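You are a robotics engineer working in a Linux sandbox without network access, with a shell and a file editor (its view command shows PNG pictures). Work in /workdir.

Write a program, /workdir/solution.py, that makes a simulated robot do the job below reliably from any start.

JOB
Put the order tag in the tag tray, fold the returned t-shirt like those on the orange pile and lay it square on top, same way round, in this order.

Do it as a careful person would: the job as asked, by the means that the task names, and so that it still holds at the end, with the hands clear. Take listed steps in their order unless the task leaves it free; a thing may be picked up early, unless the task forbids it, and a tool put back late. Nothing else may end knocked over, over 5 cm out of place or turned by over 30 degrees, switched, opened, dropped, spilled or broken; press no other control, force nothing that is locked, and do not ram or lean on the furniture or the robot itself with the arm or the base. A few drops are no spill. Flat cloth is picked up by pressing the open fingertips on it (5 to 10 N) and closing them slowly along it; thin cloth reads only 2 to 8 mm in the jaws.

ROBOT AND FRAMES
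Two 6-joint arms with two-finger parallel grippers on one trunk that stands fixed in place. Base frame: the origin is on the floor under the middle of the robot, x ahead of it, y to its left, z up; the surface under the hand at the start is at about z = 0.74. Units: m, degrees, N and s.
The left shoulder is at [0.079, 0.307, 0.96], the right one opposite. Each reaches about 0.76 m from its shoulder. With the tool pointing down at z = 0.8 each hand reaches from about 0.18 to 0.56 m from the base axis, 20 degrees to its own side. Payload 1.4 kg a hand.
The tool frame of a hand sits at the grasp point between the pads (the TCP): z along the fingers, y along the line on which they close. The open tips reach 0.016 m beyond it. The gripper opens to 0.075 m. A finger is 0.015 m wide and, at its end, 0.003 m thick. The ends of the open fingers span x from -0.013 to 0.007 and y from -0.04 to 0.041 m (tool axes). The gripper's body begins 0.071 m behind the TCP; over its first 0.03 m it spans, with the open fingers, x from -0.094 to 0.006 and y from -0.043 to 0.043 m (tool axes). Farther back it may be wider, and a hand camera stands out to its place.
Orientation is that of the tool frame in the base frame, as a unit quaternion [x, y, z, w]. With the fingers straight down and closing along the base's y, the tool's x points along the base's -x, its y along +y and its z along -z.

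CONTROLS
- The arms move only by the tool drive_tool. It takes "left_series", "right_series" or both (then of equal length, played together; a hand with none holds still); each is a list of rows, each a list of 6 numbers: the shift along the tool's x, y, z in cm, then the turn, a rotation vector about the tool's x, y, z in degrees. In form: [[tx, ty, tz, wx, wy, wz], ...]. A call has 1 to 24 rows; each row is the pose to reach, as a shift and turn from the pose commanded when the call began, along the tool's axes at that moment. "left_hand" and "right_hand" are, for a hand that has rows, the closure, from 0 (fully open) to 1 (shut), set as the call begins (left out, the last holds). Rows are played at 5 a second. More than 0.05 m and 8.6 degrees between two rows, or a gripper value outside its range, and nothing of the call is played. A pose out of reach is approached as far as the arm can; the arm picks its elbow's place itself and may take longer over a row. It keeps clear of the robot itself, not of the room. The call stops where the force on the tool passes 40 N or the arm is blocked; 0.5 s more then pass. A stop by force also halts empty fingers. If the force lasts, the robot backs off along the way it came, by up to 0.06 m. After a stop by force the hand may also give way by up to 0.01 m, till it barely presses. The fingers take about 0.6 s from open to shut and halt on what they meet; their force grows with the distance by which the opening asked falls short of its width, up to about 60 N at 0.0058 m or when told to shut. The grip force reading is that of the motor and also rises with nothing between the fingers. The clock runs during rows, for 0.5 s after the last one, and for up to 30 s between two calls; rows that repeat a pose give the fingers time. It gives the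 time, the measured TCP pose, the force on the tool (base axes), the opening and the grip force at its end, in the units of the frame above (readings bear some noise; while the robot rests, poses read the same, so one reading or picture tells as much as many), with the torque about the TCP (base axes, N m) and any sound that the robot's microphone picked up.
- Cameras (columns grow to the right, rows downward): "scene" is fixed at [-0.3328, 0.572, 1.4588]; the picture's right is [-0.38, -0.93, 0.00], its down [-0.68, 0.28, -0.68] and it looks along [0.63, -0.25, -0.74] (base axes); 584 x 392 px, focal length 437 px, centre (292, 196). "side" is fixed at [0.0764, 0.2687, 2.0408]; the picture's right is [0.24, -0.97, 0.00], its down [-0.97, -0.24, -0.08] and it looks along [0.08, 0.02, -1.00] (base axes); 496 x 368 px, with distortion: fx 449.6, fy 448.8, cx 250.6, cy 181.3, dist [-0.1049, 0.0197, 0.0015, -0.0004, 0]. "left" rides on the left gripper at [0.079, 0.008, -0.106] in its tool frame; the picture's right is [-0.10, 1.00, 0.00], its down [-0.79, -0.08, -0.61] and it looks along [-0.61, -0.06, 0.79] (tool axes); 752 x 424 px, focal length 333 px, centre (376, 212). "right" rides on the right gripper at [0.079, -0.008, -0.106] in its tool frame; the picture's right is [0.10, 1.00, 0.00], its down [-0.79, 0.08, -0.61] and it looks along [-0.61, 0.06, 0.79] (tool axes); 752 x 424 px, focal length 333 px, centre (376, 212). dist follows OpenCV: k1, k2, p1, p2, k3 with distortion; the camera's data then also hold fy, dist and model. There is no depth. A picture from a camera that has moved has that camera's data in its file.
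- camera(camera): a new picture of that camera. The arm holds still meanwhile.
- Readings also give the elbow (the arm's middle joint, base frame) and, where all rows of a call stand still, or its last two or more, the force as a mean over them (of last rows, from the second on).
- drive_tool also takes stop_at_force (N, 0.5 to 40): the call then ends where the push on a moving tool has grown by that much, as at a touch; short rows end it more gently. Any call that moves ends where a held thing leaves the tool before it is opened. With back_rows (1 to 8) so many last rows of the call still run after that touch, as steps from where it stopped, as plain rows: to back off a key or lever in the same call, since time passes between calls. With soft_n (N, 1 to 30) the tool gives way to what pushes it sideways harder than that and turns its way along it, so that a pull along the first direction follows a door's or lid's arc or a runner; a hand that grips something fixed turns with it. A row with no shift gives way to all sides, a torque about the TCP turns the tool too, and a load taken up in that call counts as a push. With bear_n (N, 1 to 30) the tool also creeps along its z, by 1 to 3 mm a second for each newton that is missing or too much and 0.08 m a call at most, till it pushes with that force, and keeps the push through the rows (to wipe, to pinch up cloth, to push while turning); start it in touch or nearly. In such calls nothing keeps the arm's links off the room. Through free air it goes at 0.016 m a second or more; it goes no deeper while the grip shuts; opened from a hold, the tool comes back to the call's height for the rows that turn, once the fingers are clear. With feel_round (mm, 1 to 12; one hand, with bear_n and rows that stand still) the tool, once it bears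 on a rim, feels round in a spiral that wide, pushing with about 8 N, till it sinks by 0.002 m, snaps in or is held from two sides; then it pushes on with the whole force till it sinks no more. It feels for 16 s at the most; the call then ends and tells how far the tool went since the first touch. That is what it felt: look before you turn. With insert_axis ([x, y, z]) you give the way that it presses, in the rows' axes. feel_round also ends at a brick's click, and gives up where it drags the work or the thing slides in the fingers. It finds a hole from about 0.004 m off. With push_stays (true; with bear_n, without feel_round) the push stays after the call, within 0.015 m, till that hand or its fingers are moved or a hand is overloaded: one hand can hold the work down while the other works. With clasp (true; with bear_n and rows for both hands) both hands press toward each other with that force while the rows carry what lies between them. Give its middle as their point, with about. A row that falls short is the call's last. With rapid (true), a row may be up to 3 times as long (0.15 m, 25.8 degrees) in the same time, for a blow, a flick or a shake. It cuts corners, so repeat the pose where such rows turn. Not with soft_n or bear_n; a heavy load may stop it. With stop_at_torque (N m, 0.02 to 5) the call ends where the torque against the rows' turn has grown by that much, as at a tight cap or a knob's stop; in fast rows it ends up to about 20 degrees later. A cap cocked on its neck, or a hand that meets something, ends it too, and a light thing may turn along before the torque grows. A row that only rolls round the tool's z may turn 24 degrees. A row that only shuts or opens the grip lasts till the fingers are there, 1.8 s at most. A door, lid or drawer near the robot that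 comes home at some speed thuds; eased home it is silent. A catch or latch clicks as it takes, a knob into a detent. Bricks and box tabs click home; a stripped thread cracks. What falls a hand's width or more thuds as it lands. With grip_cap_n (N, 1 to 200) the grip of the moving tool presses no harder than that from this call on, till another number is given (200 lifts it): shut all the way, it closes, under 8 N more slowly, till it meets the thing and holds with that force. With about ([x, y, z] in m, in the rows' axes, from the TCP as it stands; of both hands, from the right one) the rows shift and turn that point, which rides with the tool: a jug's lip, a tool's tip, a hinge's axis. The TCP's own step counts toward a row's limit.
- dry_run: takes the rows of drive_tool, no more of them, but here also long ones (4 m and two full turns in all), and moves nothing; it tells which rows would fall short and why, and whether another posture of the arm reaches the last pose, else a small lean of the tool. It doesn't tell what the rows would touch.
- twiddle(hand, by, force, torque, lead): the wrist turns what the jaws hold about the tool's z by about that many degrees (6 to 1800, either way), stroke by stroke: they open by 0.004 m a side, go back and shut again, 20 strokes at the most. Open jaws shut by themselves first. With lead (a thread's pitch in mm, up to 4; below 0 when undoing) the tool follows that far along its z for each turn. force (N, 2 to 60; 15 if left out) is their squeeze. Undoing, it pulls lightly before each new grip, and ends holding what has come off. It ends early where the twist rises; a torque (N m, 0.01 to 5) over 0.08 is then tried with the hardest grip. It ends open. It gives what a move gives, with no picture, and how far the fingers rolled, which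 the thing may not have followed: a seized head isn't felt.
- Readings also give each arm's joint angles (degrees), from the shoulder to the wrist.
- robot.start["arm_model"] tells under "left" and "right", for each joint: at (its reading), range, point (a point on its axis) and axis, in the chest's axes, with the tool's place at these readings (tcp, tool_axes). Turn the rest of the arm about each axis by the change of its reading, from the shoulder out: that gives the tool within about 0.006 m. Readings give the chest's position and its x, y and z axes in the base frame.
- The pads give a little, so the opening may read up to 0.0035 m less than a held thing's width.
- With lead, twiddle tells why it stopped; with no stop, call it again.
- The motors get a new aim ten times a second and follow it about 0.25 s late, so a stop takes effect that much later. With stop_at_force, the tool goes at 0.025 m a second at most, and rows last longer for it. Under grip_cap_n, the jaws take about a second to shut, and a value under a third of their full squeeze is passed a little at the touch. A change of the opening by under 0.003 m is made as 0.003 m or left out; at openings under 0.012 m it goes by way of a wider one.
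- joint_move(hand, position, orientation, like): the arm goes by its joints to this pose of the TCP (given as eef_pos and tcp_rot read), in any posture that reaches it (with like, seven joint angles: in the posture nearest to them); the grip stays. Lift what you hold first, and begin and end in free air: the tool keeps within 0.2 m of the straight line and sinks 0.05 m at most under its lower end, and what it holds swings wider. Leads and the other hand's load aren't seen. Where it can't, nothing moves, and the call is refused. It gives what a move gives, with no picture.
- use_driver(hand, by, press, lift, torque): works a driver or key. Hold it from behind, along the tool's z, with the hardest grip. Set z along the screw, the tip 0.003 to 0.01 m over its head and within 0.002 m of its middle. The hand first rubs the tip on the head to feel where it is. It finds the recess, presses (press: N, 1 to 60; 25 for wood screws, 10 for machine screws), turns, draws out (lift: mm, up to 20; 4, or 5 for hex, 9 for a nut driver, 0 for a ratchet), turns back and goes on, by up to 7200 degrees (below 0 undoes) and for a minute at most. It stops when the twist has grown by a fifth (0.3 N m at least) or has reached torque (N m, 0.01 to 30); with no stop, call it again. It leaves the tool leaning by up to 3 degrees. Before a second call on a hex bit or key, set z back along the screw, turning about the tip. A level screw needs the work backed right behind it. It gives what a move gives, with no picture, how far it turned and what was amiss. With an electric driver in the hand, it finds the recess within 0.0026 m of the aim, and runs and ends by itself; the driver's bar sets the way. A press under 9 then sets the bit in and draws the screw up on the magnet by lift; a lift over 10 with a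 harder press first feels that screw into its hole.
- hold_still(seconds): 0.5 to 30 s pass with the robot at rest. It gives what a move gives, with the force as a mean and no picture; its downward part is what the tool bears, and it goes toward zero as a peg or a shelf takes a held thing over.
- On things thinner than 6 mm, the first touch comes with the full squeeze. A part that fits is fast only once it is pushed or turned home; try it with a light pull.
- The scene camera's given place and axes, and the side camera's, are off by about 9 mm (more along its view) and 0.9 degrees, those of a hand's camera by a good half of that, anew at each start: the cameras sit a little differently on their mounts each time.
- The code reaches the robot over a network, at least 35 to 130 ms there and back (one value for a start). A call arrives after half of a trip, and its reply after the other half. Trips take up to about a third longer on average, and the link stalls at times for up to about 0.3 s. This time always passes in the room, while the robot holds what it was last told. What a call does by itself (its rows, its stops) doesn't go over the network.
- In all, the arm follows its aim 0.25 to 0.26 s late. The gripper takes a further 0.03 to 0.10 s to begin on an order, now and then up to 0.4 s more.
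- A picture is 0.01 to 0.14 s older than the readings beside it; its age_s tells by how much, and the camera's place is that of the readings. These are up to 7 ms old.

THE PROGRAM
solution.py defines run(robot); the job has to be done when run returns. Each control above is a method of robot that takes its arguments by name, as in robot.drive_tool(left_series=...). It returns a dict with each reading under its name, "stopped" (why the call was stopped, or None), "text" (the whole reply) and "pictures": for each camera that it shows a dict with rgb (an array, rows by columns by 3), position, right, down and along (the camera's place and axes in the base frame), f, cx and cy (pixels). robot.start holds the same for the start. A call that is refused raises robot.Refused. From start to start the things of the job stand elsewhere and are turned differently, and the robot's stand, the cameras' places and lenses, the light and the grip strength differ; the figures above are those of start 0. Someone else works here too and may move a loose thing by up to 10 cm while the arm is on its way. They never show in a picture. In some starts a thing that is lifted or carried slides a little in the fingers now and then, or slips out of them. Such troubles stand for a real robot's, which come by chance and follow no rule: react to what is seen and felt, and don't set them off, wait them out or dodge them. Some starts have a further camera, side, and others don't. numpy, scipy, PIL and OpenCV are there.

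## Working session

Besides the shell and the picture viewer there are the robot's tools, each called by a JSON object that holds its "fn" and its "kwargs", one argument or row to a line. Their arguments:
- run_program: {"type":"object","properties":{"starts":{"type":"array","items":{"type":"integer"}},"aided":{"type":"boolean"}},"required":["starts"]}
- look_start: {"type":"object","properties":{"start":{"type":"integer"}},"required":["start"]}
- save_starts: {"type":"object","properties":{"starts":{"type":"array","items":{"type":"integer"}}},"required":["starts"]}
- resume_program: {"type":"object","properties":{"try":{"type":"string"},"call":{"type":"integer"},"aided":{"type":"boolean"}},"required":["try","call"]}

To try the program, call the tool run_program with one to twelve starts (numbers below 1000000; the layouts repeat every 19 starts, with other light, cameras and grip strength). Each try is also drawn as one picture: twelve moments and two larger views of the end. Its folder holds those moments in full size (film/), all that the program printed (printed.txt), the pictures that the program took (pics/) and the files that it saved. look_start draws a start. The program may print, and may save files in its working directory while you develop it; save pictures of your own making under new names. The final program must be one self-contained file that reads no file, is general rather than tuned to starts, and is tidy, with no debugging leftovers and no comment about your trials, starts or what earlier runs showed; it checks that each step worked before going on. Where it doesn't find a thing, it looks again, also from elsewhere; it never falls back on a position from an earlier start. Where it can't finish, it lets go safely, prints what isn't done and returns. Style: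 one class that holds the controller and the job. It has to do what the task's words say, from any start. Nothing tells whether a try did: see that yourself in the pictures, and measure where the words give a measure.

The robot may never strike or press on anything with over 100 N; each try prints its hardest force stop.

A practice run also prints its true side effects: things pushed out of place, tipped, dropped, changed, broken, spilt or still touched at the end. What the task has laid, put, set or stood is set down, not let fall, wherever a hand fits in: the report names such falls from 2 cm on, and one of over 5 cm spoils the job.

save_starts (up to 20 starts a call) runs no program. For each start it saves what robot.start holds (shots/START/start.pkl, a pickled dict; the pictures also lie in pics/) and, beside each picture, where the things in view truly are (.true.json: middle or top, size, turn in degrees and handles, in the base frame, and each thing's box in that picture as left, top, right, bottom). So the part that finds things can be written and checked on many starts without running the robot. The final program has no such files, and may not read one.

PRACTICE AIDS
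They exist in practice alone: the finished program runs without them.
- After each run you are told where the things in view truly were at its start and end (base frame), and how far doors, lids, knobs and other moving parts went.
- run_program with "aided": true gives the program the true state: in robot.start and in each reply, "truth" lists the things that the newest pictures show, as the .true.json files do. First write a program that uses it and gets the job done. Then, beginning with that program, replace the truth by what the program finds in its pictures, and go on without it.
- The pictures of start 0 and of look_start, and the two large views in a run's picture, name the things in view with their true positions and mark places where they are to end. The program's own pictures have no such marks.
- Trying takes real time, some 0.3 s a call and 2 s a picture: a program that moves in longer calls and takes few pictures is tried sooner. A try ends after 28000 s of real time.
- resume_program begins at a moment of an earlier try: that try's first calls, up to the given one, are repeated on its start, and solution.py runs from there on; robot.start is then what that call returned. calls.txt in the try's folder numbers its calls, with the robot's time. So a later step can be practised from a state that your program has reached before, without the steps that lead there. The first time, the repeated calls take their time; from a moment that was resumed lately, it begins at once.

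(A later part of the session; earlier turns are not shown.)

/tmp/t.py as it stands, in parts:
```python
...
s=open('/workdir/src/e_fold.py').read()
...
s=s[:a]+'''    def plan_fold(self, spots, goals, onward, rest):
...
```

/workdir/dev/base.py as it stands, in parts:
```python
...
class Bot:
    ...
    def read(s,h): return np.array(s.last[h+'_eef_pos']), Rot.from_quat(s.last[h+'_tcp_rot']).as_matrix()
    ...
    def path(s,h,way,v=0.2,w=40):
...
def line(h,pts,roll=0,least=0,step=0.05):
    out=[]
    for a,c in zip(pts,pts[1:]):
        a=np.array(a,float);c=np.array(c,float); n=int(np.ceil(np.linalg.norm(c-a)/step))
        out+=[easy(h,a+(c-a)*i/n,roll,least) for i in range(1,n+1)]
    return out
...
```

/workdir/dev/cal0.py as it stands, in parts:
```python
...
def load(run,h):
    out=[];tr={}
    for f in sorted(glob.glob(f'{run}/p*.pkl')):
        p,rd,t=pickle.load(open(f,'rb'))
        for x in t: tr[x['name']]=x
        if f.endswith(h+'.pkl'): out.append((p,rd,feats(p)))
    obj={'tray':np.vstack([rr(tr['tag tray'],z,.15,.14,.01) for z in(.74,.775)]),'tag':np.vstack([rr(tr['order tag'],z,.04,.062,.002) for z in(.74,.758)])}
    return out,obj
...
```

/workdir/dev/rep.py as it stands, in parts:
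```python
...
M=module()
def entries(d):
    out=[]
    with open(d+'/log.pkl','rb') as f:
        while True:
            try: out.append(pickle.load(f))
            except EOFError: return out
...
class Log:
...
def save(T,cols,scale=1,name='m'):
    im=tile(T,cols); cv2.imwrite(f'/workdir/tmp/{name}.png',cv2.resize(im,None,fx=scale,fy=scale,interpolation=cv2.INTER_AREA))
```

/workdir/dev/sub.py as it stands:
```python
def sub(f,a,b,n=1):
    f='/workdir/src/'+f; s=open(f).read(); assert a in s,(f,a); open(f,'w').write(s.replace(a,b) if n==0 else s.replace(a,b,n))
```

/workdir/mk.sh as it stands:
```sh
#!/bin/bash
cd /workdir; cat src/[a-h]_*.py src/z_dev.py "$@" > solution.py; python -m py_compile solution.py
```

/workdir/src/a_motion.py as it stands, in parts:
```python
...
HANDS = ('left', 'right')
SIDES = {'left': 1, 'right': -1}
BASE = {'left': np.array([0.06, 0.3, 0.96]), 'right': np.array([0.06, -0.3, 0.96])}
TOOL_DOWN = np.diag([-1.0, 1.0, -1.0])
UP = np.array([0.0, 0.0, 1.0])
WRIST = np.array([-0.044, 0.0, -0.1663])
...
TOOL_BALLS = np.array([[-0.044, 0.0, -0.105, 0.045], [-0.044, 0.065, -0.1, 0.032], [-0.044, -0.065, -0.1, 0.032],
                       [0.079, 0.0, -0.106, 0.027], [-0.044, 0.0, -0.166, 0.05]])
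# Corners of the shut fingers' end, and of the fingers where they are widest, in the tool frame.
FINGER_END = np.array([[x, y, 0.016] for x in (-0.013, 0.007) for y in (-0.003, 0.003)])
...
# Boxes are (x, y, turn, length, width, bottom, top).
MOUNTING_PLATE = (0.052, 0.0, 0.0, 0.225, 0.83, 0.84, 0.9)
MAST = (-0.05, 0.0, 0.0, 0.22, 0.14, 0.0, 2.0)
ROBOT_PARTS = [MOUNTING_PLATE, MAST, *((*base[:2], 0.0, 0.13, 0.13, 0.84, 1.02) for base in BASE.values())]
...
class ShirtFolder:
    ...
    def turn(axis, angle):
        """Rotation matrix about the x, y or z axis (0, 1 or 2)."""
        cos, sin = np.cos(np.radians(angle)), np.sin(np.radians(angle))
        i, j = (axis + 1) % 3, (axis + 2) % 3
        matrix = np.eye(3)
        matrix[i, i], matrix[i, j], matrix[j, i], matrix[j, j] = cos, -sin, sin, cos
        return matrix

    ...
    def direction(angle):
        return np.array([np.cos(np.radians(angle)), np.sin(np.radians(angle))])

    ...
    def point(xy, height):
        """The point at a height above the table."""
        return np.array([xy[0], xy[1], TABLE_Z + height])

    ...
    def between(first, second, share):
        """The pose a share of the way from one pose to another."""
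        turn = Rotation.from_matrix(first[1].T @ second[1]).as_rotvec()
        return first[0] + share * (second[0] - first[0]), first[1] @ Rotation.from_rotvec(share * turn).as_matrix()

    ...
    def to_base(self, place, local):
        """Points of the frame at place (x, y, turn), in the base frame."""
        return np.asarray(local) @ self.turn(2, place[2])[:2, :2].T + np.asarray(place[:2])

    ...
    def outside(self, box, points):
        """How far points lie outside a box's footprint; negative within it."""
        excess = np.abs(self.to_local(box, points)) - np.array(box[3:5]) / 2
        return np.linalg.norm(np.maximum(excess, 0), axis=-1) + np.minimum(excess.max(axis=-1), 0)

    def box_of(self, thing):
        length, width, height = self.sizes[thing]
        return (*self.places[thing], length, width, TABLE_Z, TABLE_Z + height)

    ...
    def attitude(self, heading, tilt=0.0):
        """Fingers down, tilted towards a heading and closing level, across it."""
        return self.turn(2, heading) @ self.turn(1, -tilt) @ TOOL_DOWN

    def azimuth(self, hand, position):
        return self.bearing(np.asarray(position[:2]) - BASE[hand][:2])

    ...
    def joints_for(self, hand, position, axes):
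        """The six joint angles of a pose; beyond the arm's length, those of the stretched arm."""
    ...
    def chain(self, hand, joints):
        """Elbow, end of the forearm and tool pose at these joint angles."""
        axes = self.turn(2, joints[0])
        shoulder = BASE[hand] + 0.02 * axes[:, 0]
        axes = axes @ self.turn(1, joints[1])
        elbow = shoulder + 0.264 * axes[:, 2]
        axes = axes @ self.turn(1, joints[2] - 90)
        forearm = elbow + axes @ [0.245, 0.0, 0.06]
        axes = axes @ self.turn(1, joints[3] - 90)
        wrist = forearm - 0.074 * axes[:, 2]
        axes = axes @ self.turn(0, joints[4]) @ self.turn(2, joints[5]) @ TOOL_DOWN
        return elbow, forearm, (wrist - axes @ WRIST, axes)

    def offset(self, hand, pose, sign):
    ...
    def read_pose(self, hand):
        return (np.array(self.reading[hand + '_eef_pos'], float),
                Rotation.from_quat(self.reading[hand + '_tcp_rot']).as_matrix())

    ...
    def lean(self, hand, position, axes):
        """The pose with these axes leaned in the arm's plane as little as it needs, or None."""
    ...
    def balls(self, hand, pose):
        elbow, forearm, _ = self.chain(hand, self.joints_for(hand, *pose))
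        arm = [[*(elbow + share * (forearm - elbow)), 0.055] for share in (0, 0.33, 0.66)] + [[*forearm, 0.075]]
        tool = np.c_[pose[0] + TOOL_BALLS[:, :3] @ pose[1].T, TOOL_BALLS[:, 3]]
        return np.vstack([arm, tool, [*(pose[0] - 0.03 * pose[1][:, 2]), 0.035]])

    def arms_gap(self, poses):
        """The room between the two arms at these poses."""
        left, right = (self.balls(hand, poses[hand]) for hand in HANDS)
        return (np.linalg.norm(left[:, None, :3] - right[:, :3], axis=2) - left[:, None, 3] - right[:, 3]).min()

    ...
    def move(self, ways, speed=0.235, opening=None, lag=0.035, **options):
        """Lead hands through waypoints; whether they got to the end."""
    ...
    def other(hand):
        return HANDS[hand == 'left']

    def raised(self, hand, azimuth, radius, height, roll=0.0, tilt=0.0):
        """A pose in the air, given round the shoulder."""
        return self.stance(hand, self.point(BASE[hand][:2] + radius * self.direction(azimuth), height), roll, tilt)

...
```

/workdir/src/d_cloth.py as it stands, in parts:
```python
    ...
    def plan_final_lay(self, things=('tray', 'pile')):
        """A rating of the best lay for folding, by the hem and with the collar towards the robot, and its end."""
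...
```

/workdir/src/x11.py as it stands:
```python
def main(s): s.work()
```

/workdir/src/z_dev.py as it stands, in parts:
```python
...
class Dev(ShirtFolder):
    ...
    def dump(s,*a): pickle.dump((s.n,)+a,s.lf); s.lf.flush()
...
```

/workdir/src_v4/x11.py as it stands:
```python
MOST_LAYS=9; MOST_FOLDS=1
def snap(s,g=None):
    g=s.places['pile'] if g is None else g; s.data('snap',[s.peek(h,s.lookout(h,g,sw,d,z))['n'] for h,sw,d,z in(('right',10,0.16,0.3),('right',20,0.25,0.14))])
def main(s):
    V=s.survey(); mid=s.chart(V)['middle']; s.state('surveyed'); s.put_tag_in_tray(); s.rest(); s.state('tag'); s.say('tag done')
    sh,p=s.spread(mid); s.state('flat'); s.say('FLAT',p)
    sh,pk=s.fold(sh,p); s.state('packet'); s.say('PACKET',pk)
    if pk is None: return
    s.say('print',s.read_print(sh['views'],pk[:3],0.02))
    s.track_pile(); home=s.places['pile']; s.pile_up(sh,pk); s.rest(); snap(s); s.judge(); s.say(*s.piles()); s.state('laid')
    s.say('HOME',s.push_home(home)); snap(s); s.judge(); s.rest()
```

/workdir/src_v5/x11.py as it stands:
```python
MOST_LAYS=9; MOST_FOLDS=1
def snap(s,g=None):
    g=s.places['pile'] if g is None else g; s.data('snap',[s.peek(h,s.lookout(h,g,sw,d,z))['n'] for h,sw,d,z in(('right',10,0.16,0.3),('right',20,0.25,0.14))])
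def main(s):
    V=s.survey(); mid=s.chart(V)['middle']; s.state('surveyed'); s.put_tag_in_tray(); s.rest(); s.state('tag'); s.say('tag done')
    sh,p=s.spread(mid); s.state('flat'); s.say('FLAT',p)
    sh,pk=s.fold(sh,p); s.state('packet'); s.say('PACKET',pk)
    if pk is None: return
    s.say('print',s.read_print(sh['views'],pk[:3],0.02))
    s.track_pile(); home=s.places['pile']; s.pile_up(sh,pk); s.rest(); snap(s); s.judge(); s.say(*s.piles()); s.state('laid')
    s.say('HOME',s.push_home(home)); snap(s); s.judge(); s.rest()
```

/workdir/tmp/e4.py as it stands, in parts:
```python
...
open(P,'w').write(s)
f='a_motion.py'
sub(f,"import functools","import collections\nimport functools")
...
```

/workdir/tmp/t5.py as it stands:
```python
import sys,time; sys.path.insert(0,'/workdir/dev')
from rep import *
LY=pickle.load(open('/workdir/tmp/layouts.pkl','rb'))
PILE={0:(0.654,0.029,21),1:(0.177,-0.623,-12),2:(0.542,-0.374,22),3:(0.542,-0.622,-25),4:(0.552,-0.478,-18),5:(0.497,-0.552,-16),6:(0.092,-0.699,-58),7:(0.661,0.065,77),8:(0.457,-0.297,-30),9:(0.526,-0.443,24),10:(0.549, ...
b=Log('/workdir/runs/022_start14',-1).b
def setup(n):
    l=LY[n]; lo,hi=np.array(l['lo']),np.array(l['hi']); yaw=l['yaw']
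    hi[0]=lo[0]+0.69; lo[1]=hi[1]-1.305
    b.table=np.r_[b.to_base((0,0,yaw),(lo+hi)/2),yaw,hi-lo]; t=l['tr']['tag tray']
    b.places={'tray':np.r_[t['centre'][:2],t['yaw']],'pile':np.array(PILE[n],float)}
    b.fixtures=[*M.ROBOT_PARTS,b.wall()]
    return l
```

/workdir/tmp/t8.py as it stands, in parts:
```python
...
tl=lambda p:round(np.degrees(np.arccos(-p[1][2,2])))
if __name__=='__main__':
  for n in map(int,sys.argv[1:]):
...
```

```bash
cd /workdir; cat > src/x13.py <<'EOF'
def main(s):
    import re
    s.fixtures=[]; rng=np.random.default_rng(1); out=[]
    s.move({h:[s.raised(h,60*SIDES[h],0.24,0.3)] for h in HANDS})
    home={h:s.command[h] for h in HANDS}; J0={h:s.joints_for(h,*home[h]) for h in HANDS}
    def pose(h,lo=(0.22,-0.3),hi=(0.72,0.3)):
        while True:
            xy=rng.uniform(lo,hi); z=0.015+(rng.random()<0.5)*rng.uniform(0,0.25)+(rng.random()<0.15)*0.25; p=s.point(xy,z); az=s.azimuth(h,p)
            if rng.random()<0.6: A=s.attitude(az+np.clip(rng.normal()*35,-105,105),rng.uniform(-20,50))
            else: A=s.attitude(az,rng.uniform(0,50))@s.turn(2,rng.normal()*40)
            r=s.lean(h,p,A)
            if r: return r
    def rows(h,P):
        p,R=home[h]; return [[*(R.T@(q-p)*100).tolist(),*Rotation.from_matrix(R.T@Q).as_rotvec(degrees=True).tolist()] for q,Q in P]
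    def go(h,P,n):
        j=s.joints_for(h,*P); W=[s.chain(h,J0[h]+t*(j-J0[h]))[2] for t in np.linspace(0,1,n+1)[1:]]; return W
    def ask(kind,W):
        try: r=s.robot.dry_run(**{h+'_series':rows(h,W[h]) for h in W})
        except s.robot.Refused as e: r={'text':'refused '+str(e)}
        out.append((kind,W,r['text']))
    while len(out)<900:
        P={h:pose(h) for h in HANDS}
        if not -0.09<s.arms_gap(P)<0.0 or min(p[0][0] for p in P.values())<0.28: continue
        a=HANDS[rng.integers(2)]; o=s.other(a); j=s.joints_for(a,*P[a])
        if rng.random()<0.5: far=j+[35*SIDES[a],0,0,0,0,0]
        else:
            up=s.lean(a,P[a][0]+0.17*UP,P[a][1])
            if not up: continue
            far=s.joints_for(a,*up)
        if s.arms_gap({a:s.chain(a,far)[2],o:P[o]})<0.04: continue
        app=[s.chain(a,far+t*(j-far))[2] for t in np.linspace(0,1,17)]
        W={o:go(o,P[o],4)+[P[o]]*20,a:[home[a]]*4+go(a,app[0],4)+app[1:]}
        ask('arms',W)
    while len(out)<1400:
        h=HANDS[rng.integers(2)]; P=pose(h,(0.36,-0.35),(0.4,0.35))
        if P[0][2]>1.0: continue
        app=[s.lean(h,P[0]-[t,0,0],P[1]) for t in np.linspace(0,0.22,21)]
        if all(app): ask('body',{h:go(h,app[0],4)+app[1:]})
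    while len(out)<1500:
        h=HANDS[rng.integers(2)]; az=rng.uniform(-60,60); t=rng.uniform(20,50)
        app=[(s.point(BASE[h][:2]+r*s.direction(az),0.012),s.attitude(az,t)) for r in np.linspace(0.5,0.7,21)]
        ask('far',{h:go(h,app[0],4)+app[1:]})
    pickle.dump(out,open('dry.pkl','wb'))
EOF
./mk.sh src/x13.py
```

```text
(no output)
```

{"fn": "run_program", "kwargs": {
  "starts": [16],
  "aided": true
}}

```text
start 16: the program ran to its end; ended at 120 s after 1501 calls; force stops 0; side effects: none; picture: runs/035_start16/film.png
truly, at the start (base frame, m): order tag middle [0.368, 0.208, 0.749], turned 31.0 degrees; tray top [0.52, 0.24, 0.744], turned -90.0 degrees; returned t-shirt middle [0.528, -0.106, 0.762], its own corners (two of the hem, then the upper outer ends) [[0.482, -0.136, 0.743], [0.531, -0.099, 0.742], [0.57, -0.162, 0.741], [0.468, 0.001, 0.742]], the middle of its top edge [0.568, -0.064, 0.742], 22% lying open; tag tray middle [0.52, 0.24, 0.757], turned -90.0 degrees; folded orange t-shirt middle [0.461, -0.491, 0.792], turned -69.0 degrees; folded orange t-shirt middle [0.467, -0.498, 0.771], turned -68.0 degrees; folded orange t-shirt middle [0.47, -0.488, 0.75], turned -71.0 degrees
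truly, at the end (base frame, m): order tag middle [0.368, 0.208, 0.749], turned 31.0 degrees; tray top [0.52, 0.24, 0.744], turned -90.0 degrees; returned t-shirt middle [0.528, -0.106, 0.762], its own corners (two of the hem, then the upper outer ends) [[0.482, -0.136, 0.743], [0.531, -0.099, 0.742], [0.57, -0.162, 0.741], [0.468, 0.001, 0.742]], the middle of its top edge [0.568, -0.064, 0.742], 22% lying open; folded orange t-shirt middle [0.461, -0.491, 0.792], turned -69.0 degrees; folded orange t-shirt middle [0.467, -0.498, 0.771], turned -68.0 degrees; folded orange t-shirt middle [0.47, -0.488, 0.75], turned -71.0 degrees
```

```bash
cd /workdir/dev; cat > ../tmp/t21.py <<'EOF'
import sys; sys.path.insert(0,'/workdir/dev')
from rep import *
import re,collections
b=Log('/workdir/runs/022_start14',-1).b
D=pickle.load(open('/workdir/runs/035_start16/dry.pkl','rb')); C=collections.Counter(); S=[]
for kind,W,t in D:
    ms=re.findall(r'\(row (\d+): ([^;]*); short by ([\d.]+) m and ([\d.]+)',t)
    if not ms: C[kind,t[:30]]+=1; 
    if not ms and 'every' not in t: continue
    if not ms: S.append((kind,W,None,0,0)); continue
    r,why,sh,an=min(ms,key=lambda m:int(m[0])); r=int(r); C[kind,why,r>(8 if kind=='arms' else 4)]+=1
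    if r>(8 if kind=='arms' else 4): S.append((kind,W,r,why,float(sh)))
for k,v in sorted(C.items(),key=str): print(k,v)
pickle.dump(S,open('/workdir/tmp/S.pkl','wb'))
g=[b.arms_gap({h:W[h][r-1] for h in W}) for k,W,r,why,sh in S if k=='arms' and r and 'other arm' in why]
print(np.percentile(g,[0,5,25,50,75,95,99,100]))
print([ (r,sh,np.round(b.joints_for(h,*W[h][r-1]))[:4].tolist()) for k,W,r,why,sh in S if k=='far' and r and 'body' in why for h in W][:20])
EOF
OMP_NUM_THREADS=1 python ../tmp/t21.py
```

```text
('arms', "the arm can't take that pose from this posture", False) 10
('arms', "the arm can't take that pose from this posture", True) 1
('arms', "the arm would meet the robot's body", False) 3
('arms', "the arm would meet the robot's body", True) 1
('arms', 'every row is in reach') 173
('arms', 'joint 4 at its end (1 is at the shoulder)', False) 3
('arms', 'joint 6 at its end (1 is at the shoulder)', False) 3
('arms', 'the arm is stretched', False) 3
('arms', 'the arm is stretched', True) 1
('arms', 'the arm would meet the other arm', False) 9
('arms', 'the arm would meet the other arm', True) 693
('body', "the arm can't take that pose from this posture", False) 3
('body', "the arm would meet the robot's body", True) 384
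('body', 'every row is in reach') 91
('body', 'joint 4 at its end (1 is at the shoulder)', False) 3
('body', 'joint 4 at its end (1 is at the shoulder)', True) 1
('body', 'joint 4, 6 at its end (1 is at the shoulder)', False) 1
('body', 'joint 6 at its end (1 is at the shoulder)', False) 5
('body', 'the arm is stretched', False) 3
('body', 'the arm would meet the other arm', True) 9
('far', 'the arm is stretched', True) 100
[-0.073 -0.05  -0.027 -0.012  0.001  0.033  0.052  0.07 ]
[]
```

```bash
cd /workdir/dev; cat > ../tmp/t22.py <<'EOF'
import sys; sys.path.insert(0,'/workdir/dev')
from rep import *
from scipy.optimize import minimize
b=Log('/workdir/runs/022_start14',-1).b
S=pickle.load(open('/workdir/tmp/S.pkl','rb'))
def frames(h,pose):
    j=b.joints_for(h,*pose); A=b.turn(2,j[0]); sh=M.BASE[h]+0.02*A[:,0]; A1=A@b.turn(1,j[1]); el=sh+0.264*A1[:,2]; A2=A1@b.turn(1,j[2]-90); fo=el+A2@[.245,0,.06]; A3=A2@b.turn(1,j[3]-90)
    return np.array([np.c_[R,p] for p,R in((sh,A1),(el,A2),(fo,A3),pose)])
def data(kind):
    X=[];T=[]
    for k,W,r,why,sh in S:
        if k!=kind or (r and ('other arm' if kind=='arms' else 'body') not in why): continue
        n0=8 if kind=='arms' else 4
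        if r:
            step=max(np.linalg.norm(W[h][r-1][0]-W[h][r-2][0]) for h in W); u=np.clip(1-sh/max(step,1e-6),0,1)
            X.append([frames(h,b.between(W[h][r-2],W[h][r-1],u)) for h in W]); T.append(0)
        for i in ([r-4] if r else [23,20]):
            if i>=n0-1: X.append([frames(h,W[h][i]) for h in W]); T.append(1)
    return np.array(X),np.array(T)
XA,TA=data('arms'); XB,TB=data('body')
B0=[(0,0,0,.09,.05),(0,0,0,.18,.05),(0,0,0,.264,.055),(1,.05,0,.06,.05),(1,.115,0,.06,.05),(1,.18,0,.06,.05),(1,.245,0,.06,.06),(2,0,0,-.074,.05),(2,.04,0,-.04,.04),
    (3,-.044,0,-.105,.045),(3,-.044,.065,-.1,.032),(3,.079,0,-.106,.03),(3,-.044,0,-.166,.05),(3,-.005,0,-.02,.03),(3,-.03,.03,-.055,.03),(3,.03,0,-.13,.03)]
link=np.array([x[0] for x in B0]); P0=np.array([x[1:] for x in B0],float); sym=np.array([i for i,x in enumerate(B0) if x[2]]); idx=np.r_[np.arange(len(B0)),sym]; sg=np.ones((len(idx),4)); sg[len(B0):,1]=-1
free=np.ones_like(P0); free[:,1]=0; free[sym,1]=1
def cent(X,Q): F=X[:,link[idx]]; return np.einsum('nkij,kj->nki',F[...,:3],Q[:,:3])+F[...,3],F[...,:3]
def lossof(g,T):
    r=np.where(T==0,g,np.minimum(g,0)); w=np.where(r>0,2.,1.); s=.006
    return (w*s*(np.sqrt(r*r+s*s)-s)).sum()*1e4, w*s*r/np.sqrt(r*r+s*s)*1e4
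def arms(P,soft):
    Q=P[idx]*sg; (L,RL),(R,RR)=cent(XA[:,0],Q),cent(XA[:,1],Q); d=L[:,:,None]-R[:,None]; D=np.linalg.norm(d,axis=-1); G=D-Q[:,3,None]-Q[:,3]; g=G.min((1,2))
    w=np.exp(-(G-g[:,None,None])/soft); w/=w.sum((1,2),keepdims=True); l,dl=lossof((w*G).sum((1,2)),TA); w=w*dl[:,None,None]; u=w[...,None]*d/D[...,None]
    dQ=np.c_[np.einsum('nki,nkij->kj',u.sum(2),RL)-np.einsum('nki,nkij->kj',u.sum(1),RR),-(w.sum((0,2))+w.sum((0,1)))]*sg; dP=np.zeros_like(P); np.add.at(dP,idx,dQ); return l,dP,g
def body(P,box,soft):
    Q=P[idx]*sg; C,RC=cent(XB[:,0],Q); e=np.stack([np.maximum(C[...,0]-box[0],0),np.sign(C[...,1])*np.maximum(np.abs(C[...,1])-.415,0),np.maximum(C[...,2]-box[2],0)-np.maximum(box[1]-C[...,2],0)],-1)
    D=np.linalg.norm(e,axis=-1)+1e-9; G=D-Q[:,3]+(link[idx]==0); g=G.min(1); w=np.exp(-(G-g[:,None])/soft); w/=w.sum(1,keepdims=True); l,dl=lossof((w*G).sum(1),TB); w=w*dl[:,None]; u=w[...,None]*e/D[...,None]
    dQ=np.c_[np.einsum('nki,nkij->kj',u,RC),-w.sum(0)]*sg; dP=np.zeros_like(P); np.add.at(dP,idx,dQ)
    return l,dP,np.array([-u[...,0].sum(),-(u[...,2]*(e[...,2]<0)).sum(),-(u[...,2]*(e[...,2]>0)).sum()]),g
x=np.r_[P0.ravel(),.165,.84,.9]; x0=x.copy(); m=0*x; v=0*x
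for it in range(900):
    P=x[:-3].reshape(-1,4); soft=.004*(1-it/900)+.0005; l,dP,g=arms(P,soft); l2,dP2,db,g2=body(P,x[-3:],soft); gr=np.r_[((dP+dP2)*free).ravel(),db]+300*(x-x0)
    m=.9*m+.1*gr; v=.99*v+.01*gr*gr; x-=8e-4*(1-it/950)*m/(np.sqrt(v/(1-.99**(it+1)))+1e-9)
    if it%150==0 or it==899: print(it,round(l),round(l2),np.percentile(g[TA==0],[0,1,5,50,95,99,100]),np.percentile(g2[TB==0],[0,1,5,50,95,99,100]),flush=True)
print(np.c_[link,P],x[-3:])
EOF
time OMP_NUM_THREADS=1 python ../tmp/t22.py
```

```text
0 1049 449 [-0.061 -0.052 -0.041 -0.002  0.034  0.049  0.064] [-0.044 -0.037 -0.032 -0.008  0.02   0.045  0.062]
150 200 119 [-0.052 -0.021 -0.013 -0.002  0.012  0.017  0.043] [-0.02  -0.016 -0.011 -0.002  0.013  0.045  0.071]
300 218 46 [-0.05  -0.028 -0.015 -0.002  0.012  0.02   0.045] [-0.023 -0.017 -0.007 -0.001  0.006  0.021  0.04 ]
450 186 51 [-0.048 -0.02  -0.013 -0.002  0.01   0.02   0.047] [-0.021 -0.017 -0.007 -0.     0.004  0.028  0.052]
600 185 51 [-0.048 -0.02  -0.013 -0.001  0.011  0.02   0.047] [-0.02  -0.016 -0.007 -0.     0.005  0.028  0.052]
750 184 50 [-0.048 -0.02  -0.013 -0.001  0.011  0.02   0.048] [-0.02  -0.015 -0.006 -0.     0.005  0.029  0.052]
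899 185 49 [-0.049 -0.02  -0.013 -0.001  0.011  0.02   0.047] [-0.019 -0.015 -0.006 -0.     0.005  0.029  0.052]
[[ 0.     0.     0.     0.09   0.05 ]
 [ 0.    -0.005  0.     0.178  0.042]
 [ 0.    -0.02   0.     0.245  0.067]
 [ 1.     0.016  0.     0.05   0.078]
 [ 1.     0.123  0.     0.062  0.039]
 [ 1.     0.193  0.     0.062  0.045]
 [ 1.     0.246  0.     0.058  0.051]
 [ 2.     0.062  0.    -0.054  0.04 ]
 [ 2.     0.069  0.    -0.084  0.033]
 [ 3.    -0.042  0.    -0.146  0.034]
 [ 3.    -0.081  0.056 -0.056  0.013]
 [ 3.     0.1    0.    -0.091  0.001]
 [ 3.    -0.094  0.    -0.091  0.013]
 [ 3.     0.008  0.     0.038  0.002]
 [ 3.     0.008  0.065 -0.013  0.003]
 [ 3.     0.108  0.    -0.135  0.   ]] [0.165 0.753 0.916]
real	0m50.118s
user	0m39.858s
sys	0m10.196s
```

```bash
cd /workdir/dev; python - <<'EOF'
s=open('/workdir/tmp/t22.py').read()
a=s.index('B0=['); c=s.index('link=np')
s=s[:a]+'''B0=[(0,0,0,.16,.04),(0,-.02,0,.245,.065),(1,.016,0,.05,.075),(1,.11,0,.06,.04),(1,.18,0,.06,.04),(1,.245,0,.06,.05),(2,.055,0,-.06,.04),
    (3,-.044,0,-.105,.04),(3,-.05,.04,-.075,.03),(3,.08,0,-.115,.03),(3,-.044,0,-.166,.04),(3,-.003,.025,-.005,.022)]
'''+s[c:]
s=s.replace("+300*(x-x0)","+4000*(x-x0)").replace("    if it%150","    x[3:-3:4]=np.maximum(x[3:-3:4],.02)\n    if it%150").replace('range(900)','range(900)')
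open('/workdir/tmp/t22.py','w').write(s)
EOF
time OMP_NUM_THREADS=1 python ../tmp/t22.py
```

```text
0 637 328 [-0.056 -0.042 -0.028  0.004  0.022  0.03   0.049] [-0.034 -0.03  -0.03  -0.005  0.022  0.042  0.069]
150 218 188 [-0.037 -0.024 -0.015 -0.002  0.008  0.021  0.043] [-0.022 -0.02  -0.02  -0.002  0.014  0.042  0.071]
300 217 187 [-0.037 -0.024 -0.015 -0.002  0.009  0.021  0.043] [-0.021 -0.02  -0.02  -0.002  0.014  0.043  0.072]
450 217 186 [-0.037 -0.024 -0.015 -0.002  0.009  0.021  0.044] [-0.02  -0.02  -0.02  -0.002  0.014  0.043  0.072]
600 216 185 [-0.037 -0.024 -0.015 -0.002  0.009  0.021  0.044] [-0.02  -0.02  -0.02  -0.002  0.014  0.043  0.072]
750 214 185 [-0.037 -0.024 -0.014 -0.002  0.009  0.021  0.044] [-0.02  -0.02  -0.02  -0.002  0.015  0.043  0.072]
899 214 185 [-0.037 -0.024 -0.014 -0.002  0.009  0.021  0.044] [-0.02  -0.02  -0.02  -0.002  0.015  0.043  0.072]
[[ 0.    -0.     0.     0.16   0.04 ]
 [ 0.    -0.014  0.     0.247  0.064]
 [ 1.     0.008  0.     0.047  0.081]
 [ 1.     0.116  0.     0.06   0.04 ]
 [ 1.     0.185  0.     0.066  0.043]
 [ 1.     0.242  0.     0.059  0.052]
 [ 2.     0.065  0.    -0.067  0.04 ]
 [ 3.    -0.031  0.    -0.136  0.02 ]
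 [ 3.    -0.077  0.053 -0.064  0.02 ]
 [ 3.     0.084  0.    -0.122  0.02 ]
 [ 3.    -0.045  0.    -0.157  0.034]
 [ 3.    -0.002  0.038 -0.01   0.02 ]] [0.16  0.8   0.901]
real	0m34.281s
user	0m26.531s
sys	0m7.709s
```

```bash
cd /workdir/dev; cat > ../tmp/t23.py <<'EOF'
import sys; sys.path.insert(0,'/workdir/dev')
from rep import *
b=Log('/workdir/runs/022_start14',-1).b
S=pickle.load(open('/workdir/tmp/S.pkl','rb')); P=[]
for k,W,r,why,sh in S:
    if k=='body' and r and 'body' in why:
        h=next(iter(W)); step=np.linalg.norm(W[h][r-1][0]-W[h][r-2][0]); P.append((h,b.between(W[h][r-2],W[h][r-1],np.clip(1-sh/max(step,1e-6),0,1))))
def gap(pose,balls,boxes):
    c=pose[0]+balls[:,:3]@pose[1].T; G=[]
    for box in boxes:
        rise=np.maximum(0,np.maximum(c[:,2]-box[6],box[5]-c[:,2])); G.append(np.hypot(np.maximum(b.outside(box,c),0),rise)-balls[:,3]-.005)
    G=np.min(G,0); return G.min(),G.argmin()
for name,cam,plate in(('old',M.TOOL_BALLS[3],M.MOUNTING_PLATE),('a',[.083,0,-.113,.033],(0.052,0,0,.225,.83,.8,.915)),('b',[.083,0,-.113,.035],(0.052,0,0,.235,.83,.78,.915)),('c',[.08,0,-.112,.038],(0.052,0,0,.235,.83,.78,.92))):
    B=M.TOOL_BALLS.copy(); B[3]=cam; R=[gap(p,B,[plate]+M.ROBOT_PARTS[1:]) for h,p in P]; g=np.array([r[0] for r in R]); print(name,np.percentile(g,[0,5,25,50,75,90,95,99,100]))
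    if name=='b':
        for (h,p),(x,i) in zip(P,R):
            if x>.004: print('  ',h,p[0],np.round(b.joints_for(h,*p)),'tilt',round(np.degrees(np.arccos(-p[1][2,2]))),round(x,3),i)
EOF
OMP_NUM_THREADS=1 python ../tmp/t23.py
```

```text
old [-0.048 -0.037 -0.032 -0.015  0.     0.016  0.021  0.027  0.036]
a [-0.049 -0.038 -0.036 -0.025 -0.017 -0.012 -0.009  0.01   0.021]
b [-0.054 -0.04  -0.037 -0.032 -0.025 -0.021 -0.014  0.008  0.019]
   right [ 0.201 -0.065  0.857] [ 56.  25. 105.  60.   2. -12.] tilt 10 0.006 1
   left [0.192 0.032 0.836] [-56.  31. 103.  57.  -7.  30.] tilt 12 0.009 3
   right [ 0.192 -0.128  0.843] [ 46.  16. 122.  53.   4. -19.] tilt 12 0.015 3
   right [ 0.196 -0.027  0.875] [ 63.  10. 117.  41.  -3. -12.] tilt 12 0.013 3
   right [0.201 0.067 0.873] [ 69.  33.  86.  54.  -3. -14.] tilt 7 0.019 3
   left [0.203 0.05  0.86 ] [-59.  20. 110.  52.  -0.   5.] tilt 1 0.008 2
c [-0.054 -0.043 -0.037 -0.033 -0.026 -0.022 -0.017  0.003  0.011]
```

```bash
cd /workdir/dev; cp -r ../src ../src_v6; python - <<'EOF'
from sub import sub
sub('a_motion.py',"""                       [0.079, 0.0, -0.106, 0.027], [-0.044, 0.0, -0.166, 0.05]])
""","""                       [0.083, 0.0, -0.113, 0.03], [-0.044, 0.0, -0.166, 0.05]])
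# Balls round the forearm, the wrist and the tool, each in its own frame, which the other arm has to keep out of.
ARM_BALLS = (np.array([[-0.012, 0.0, -0.012, 0.064], [0.008, 0.0, 0.047, 0.081], [0.116, 0.0, 0.06, 0.042],
                       [0.185, 0.0, 0.064, 0.043], [0.243, 0.0, 0.06, 0.052]]),
             np.array([[0.065, 0.0, -0.067, 0.04]]),
             np.array([[-0.04, 0.0, -0.15, 0.036], [-0.077, 0.053, -0.066, 0.02], [-0.077, -0.053, -0.066, 0.02],
                       [-0.04, 0.0, -0.09, 0.035], [0.084, 0.0, -0.12, 0.024], [0.0, 0.0, -0.012, 0.04]]))
""")
sub('a_motion.py',"0.225, 0.83, 0.84, 0.9)","0.225, 0.83, 0.8, 0.912)")
sub('a_motion.py','''        """Elbow, end of the forearm and tool pose at these joint angles."""''','''        """The poses of the forearm, the wrist and the tool at these joint angles."""''')
sub('a_motion.py','''        elbow = shoulder + 0.264 * axes[:, 2]
        axes = axes @ self.turn(1, joints[2] - 90)
        forearm = elbow + axes @ [0.245, 0.0, 0.06]
        axes = axes @ self.turn(1, joints[3] - 90)
        wrist = forearm - 0.074 * axes[:, 2]
        axes = axes @ self.turn(0, joints[4]) @ self.turn(2, joints[5]) @ TOOL_DOWN
        return elbow, forearm, (wrist - axes @ WRIST, axes)
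''','''        forearm = shoulder + 0.264 * axes[:, 2], axes @ self.turn(1, joints[2] - 90)
        wrist = forearm[0] + forearm[1] @ [0.245, 0.0, 0.06], forearm[1] @ self.turn(1, joints[3] - 90)
        axes = wrist[1] @ self.turn(0, joints[4]) @ self.turn(2, joints[5]) @ TOOL_DOWN
        return forearm, wrist, (wrist[0] - 0.074 * wrist[1][:, 2] - axes @ WRIST, axes)
''')
sub('a_motion.py','''        elbow, forearm, _ = self.chain(hand, self.joints_for(hand, *pose))
        arm = [[*(elbow + share * (forearm - elbow)), 0.055] for share in (0, 0.33, 0.66)] + [[*forearm, 0.075]]
        tool = np.c_[pose[0] + TOOL_BALLS[:, :3] @ pose[1].T, TOOL_BALLS[:, 3]]
        return np.vstack([arm, tool, [*(pose[0] - 0.03 * pose[1][:, 2]), 0.035]])
''','''        links = self.chain(hand, self.joints_for(hand, *pose))
        return np.vstack([np.c_[position + balls[:, :3] @ axes.T, balls[:, 3]]
                          for (position, axes), balls in zip(links, ARM_BALLS)])
''')
EOF
cd ..; ./mk.sh src/x11.py; cd dev; cat > ../tmp/t24.py <<'EOF'
import sys; sys.path.insert(0,'/workdir/dev')
from rep import *
b=Log('/workdir/runs/022_start14',-1).b
S=pickle.load(open('/workdir/tmp/S.pkl','rb')); g=[]
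for k,W,r,why,sh in S:
    if k=='arms' and r and 'other arm' in why:
        step=max(np.linalg.norm(W[h][r-1][0]-W[h][r-2][0]) for h in W); g.append(b.arms_gap({h:b.between(W[h][r-2],W[h][r-1],np.clip(1-sh/step,0,1)) for h in W}))
print(np.percentile(g,[0,1,5,25,50,75,95,99,100]))
for d in sorted(glob.glob('/workdir/runs/034_*')):
    E=entries(d); out=[]
    for e in E:
        if e[1]=='drive_tool' and 'grip_cap_n' in e[2] and 'left_series' in e[2] and 'right_series' in e[2]:
            b.reading=e[3]; x=b.arms_gap({h:b.read_pose(h) for h in M.HANDS})
            if x<0.06: out.append((e[0],round(float(x),3)))
    print(d[-2:],out)
EOF
OMP_NUM_THREADS=1 python ../tmp/t24.py
```

```text
[-0.05  -0.043 -0.029 -0.011 -0.003  0.002  0.011  0.024  0.045]
21 [(125, 0.029), (388, 0.019), (415, 0.013), (440, 0.015), (549, 0.029)]
22 [(132, 0.052), (227, 0.04), (259, 0.056), (290, 0.01), (315, 0.023), (346, 0.0)]
23 [(188, 0.055), (282, 0.035)]
24 [(133, 0.039), (389, 0.017), (415, 0.021), (447, 0.012), (453, 0.004), (555, 0.031)]
27 [(125, 0.049), (256, 0.043), (329, 0.014), (336, 0.008)]
28 [(121, 0.059), (150, 0.057), (247, 0.011), (273, 0.017), (297, 0.02), (397, 0.018)]
29 [(158, 0.055), (325, 0.032), (377, 0.048)]
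30 [(133, 0.041), (416, 0.033), (443, -0.013)]
31 [(145, 0.047), (211, 0.013), (238, 0.023), (262, 0.032), (367, 0.052)]
32 [(136, 0.057)]
34 [(378, 0.02)]
37 [(132, 0.055), (138, 0.054), (330, 0.02), (356, -0.004), (389, -0.014), (428, 0.002)]
```

```bash
cd /workdir/dev; cat > ../tmp/t25.py <<'EOF'
import sys; sys.path.insert(0,'/workdir/tmp')
from t8 import *
def canvas(res=0.003):
    im=np.full((int(1.3/res),int(1.6/res),3),255,'u1'); px=lambda p:np.round(np.stack([(0.65-np.asarray(p)[...,1])/res,(1.1-np.asarray(p)[...,0])/res],-1)).astype(np.int32)
    def box(B,col,t=1): cv2.polylines(im,[px(b.to_base(B,np.array([(1,1),(1,-1),(-1,-1),(-1,1)])*np.array(B[3:5])/2))],True,col,t)
    return im,px,box
def draw(n,extra=None):
    im,px,box=canvas(); box(b.table,(120,120,0),2); box(b.box_of('tray'),(255,0,0),2); box((*b.places['pile'],.229,.189),(0,120,255),2); box(M.MOUNTING_PLATE,(0,0,0))
    cv2.line(im,px(b.places['pile'][:2]),px(b.to_base(b.places['pile'],(.11,0))),(0,120,255),2)
    for h in M.HANDS:
        for r,c in((.635,(0,0,0)),(.49,(190,190,190))): cv2.circle(im,px(M.BASE[h][:2]),int(r/.003),c,1)
    for x in np.arange(0,1.1,.2): cv2.putText(im,'%.1f'%x,px((x,.65)),0,.4,(0,0,0))
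    for y in np.arange(-.8,.7,.2): cv2.putText(im,'%.1f'%y,px((-.19,y)),0,.4,(0,0,0))
    cv2.putText(im,str(n),(30,20),0,.7,(0,0,255),2); return im,px,box
if __name__=='__main__':
    T=[]
    for n in map(int,sys.argv[1:]):
        l=setup(n); im,px,box=draw(n); t=l['tr']
        cv2.circle(im,px(t['returned t-shirt']['centre'][:2]),int(.1/.003),(0,120,255),1); cv2.circle(im,px(t['order tag']['centre'][:2]),6,(0,200,200),-1)
        sc,end=b.plan_final_lay([]); cv2.polylines(im,[px(b.to_base(np.r_[end[:2],end[2]+180],M.SHIRT))],True,(0,180,0),1); print(n,sc,end,b.table); T.append(im)
    save(T,3)
EOF
OMP_NUM_THREADS=1 python ../tmp/t25.py 0 7 1 6 10 18
```

```text
0 -0.0010223511214223716 [  0.61   0.16 -30.  ] [ 0.47   0.326 46.     0.69   1.305]
7 -0.0015221152853045707 [  0.62   0.16 -30.  ] [ 0.463  0.36  45.     0.69   1.305]
1 -0.007727368030729493 [ 0.62 -0.17 30.  ] [  0.397  -0.46  -45.      0.69    1.305]
6 -0.01964857724371417 [ 0.62 -0.17 30.  ] [  0.391  -0.536 -42.      0.69    1.305]
10 0.006101909869573592 [0.65 0.   0.  ] [ 0.573  0.    -2.5    0.69   1.305]
18 0.004511681484612164 [0.65 0.   0.  ] [ 0.595 -0.159  2.     0.69   1.305]
```

View /workdir/tmp/m.png

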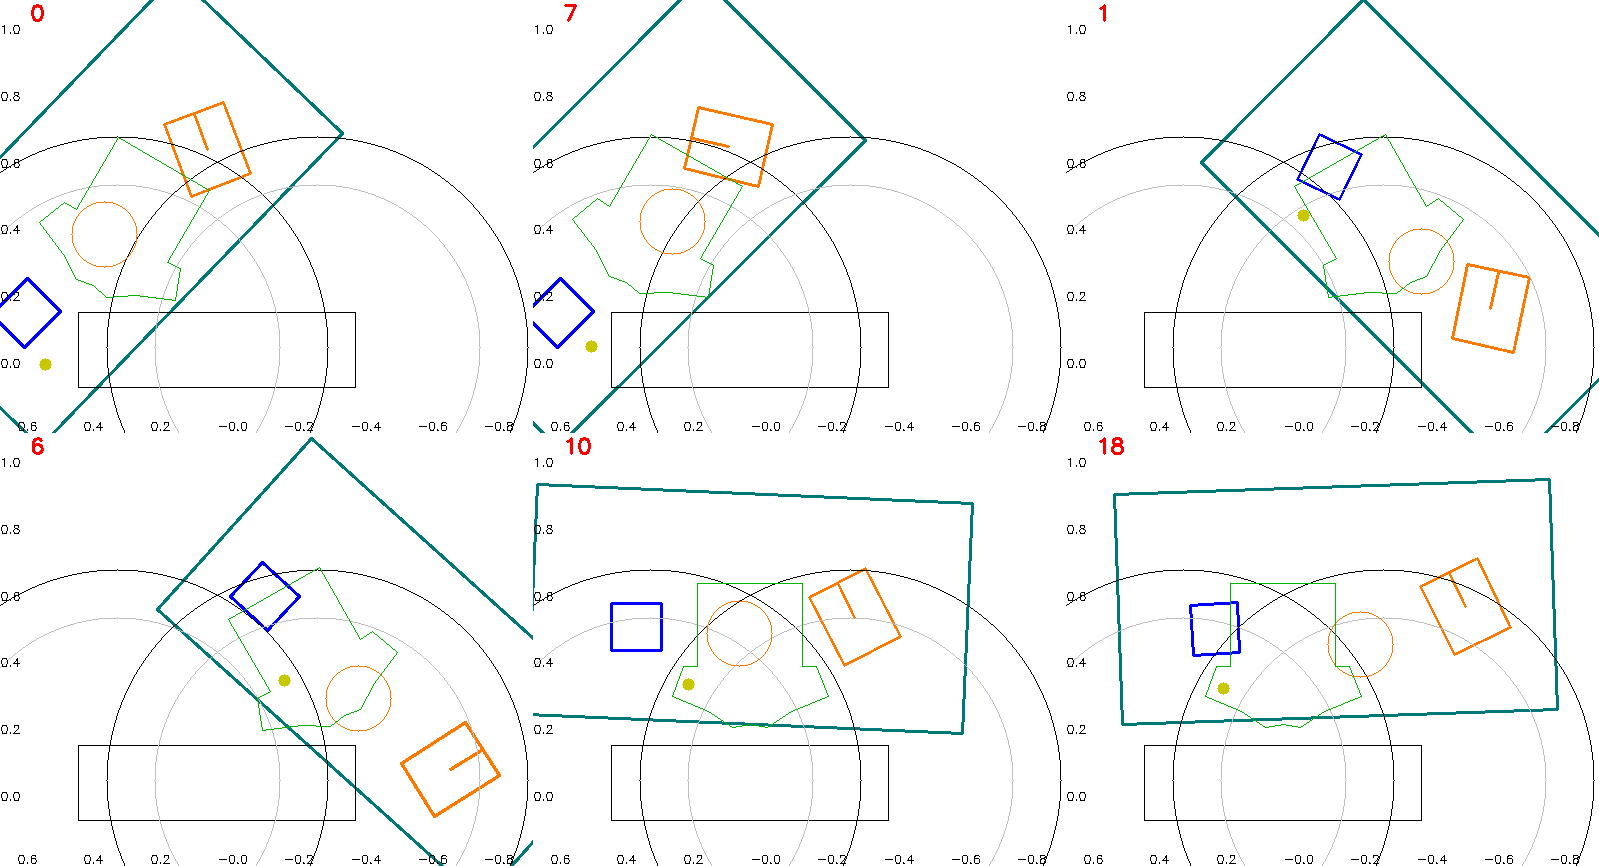

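```bash
cd /workdir/dev; OMP_NUM_THREADS=1 python seq.py 034 21,24,30,32,23,34 1,11 0.0036 0.68
```

```text
(no output)
```

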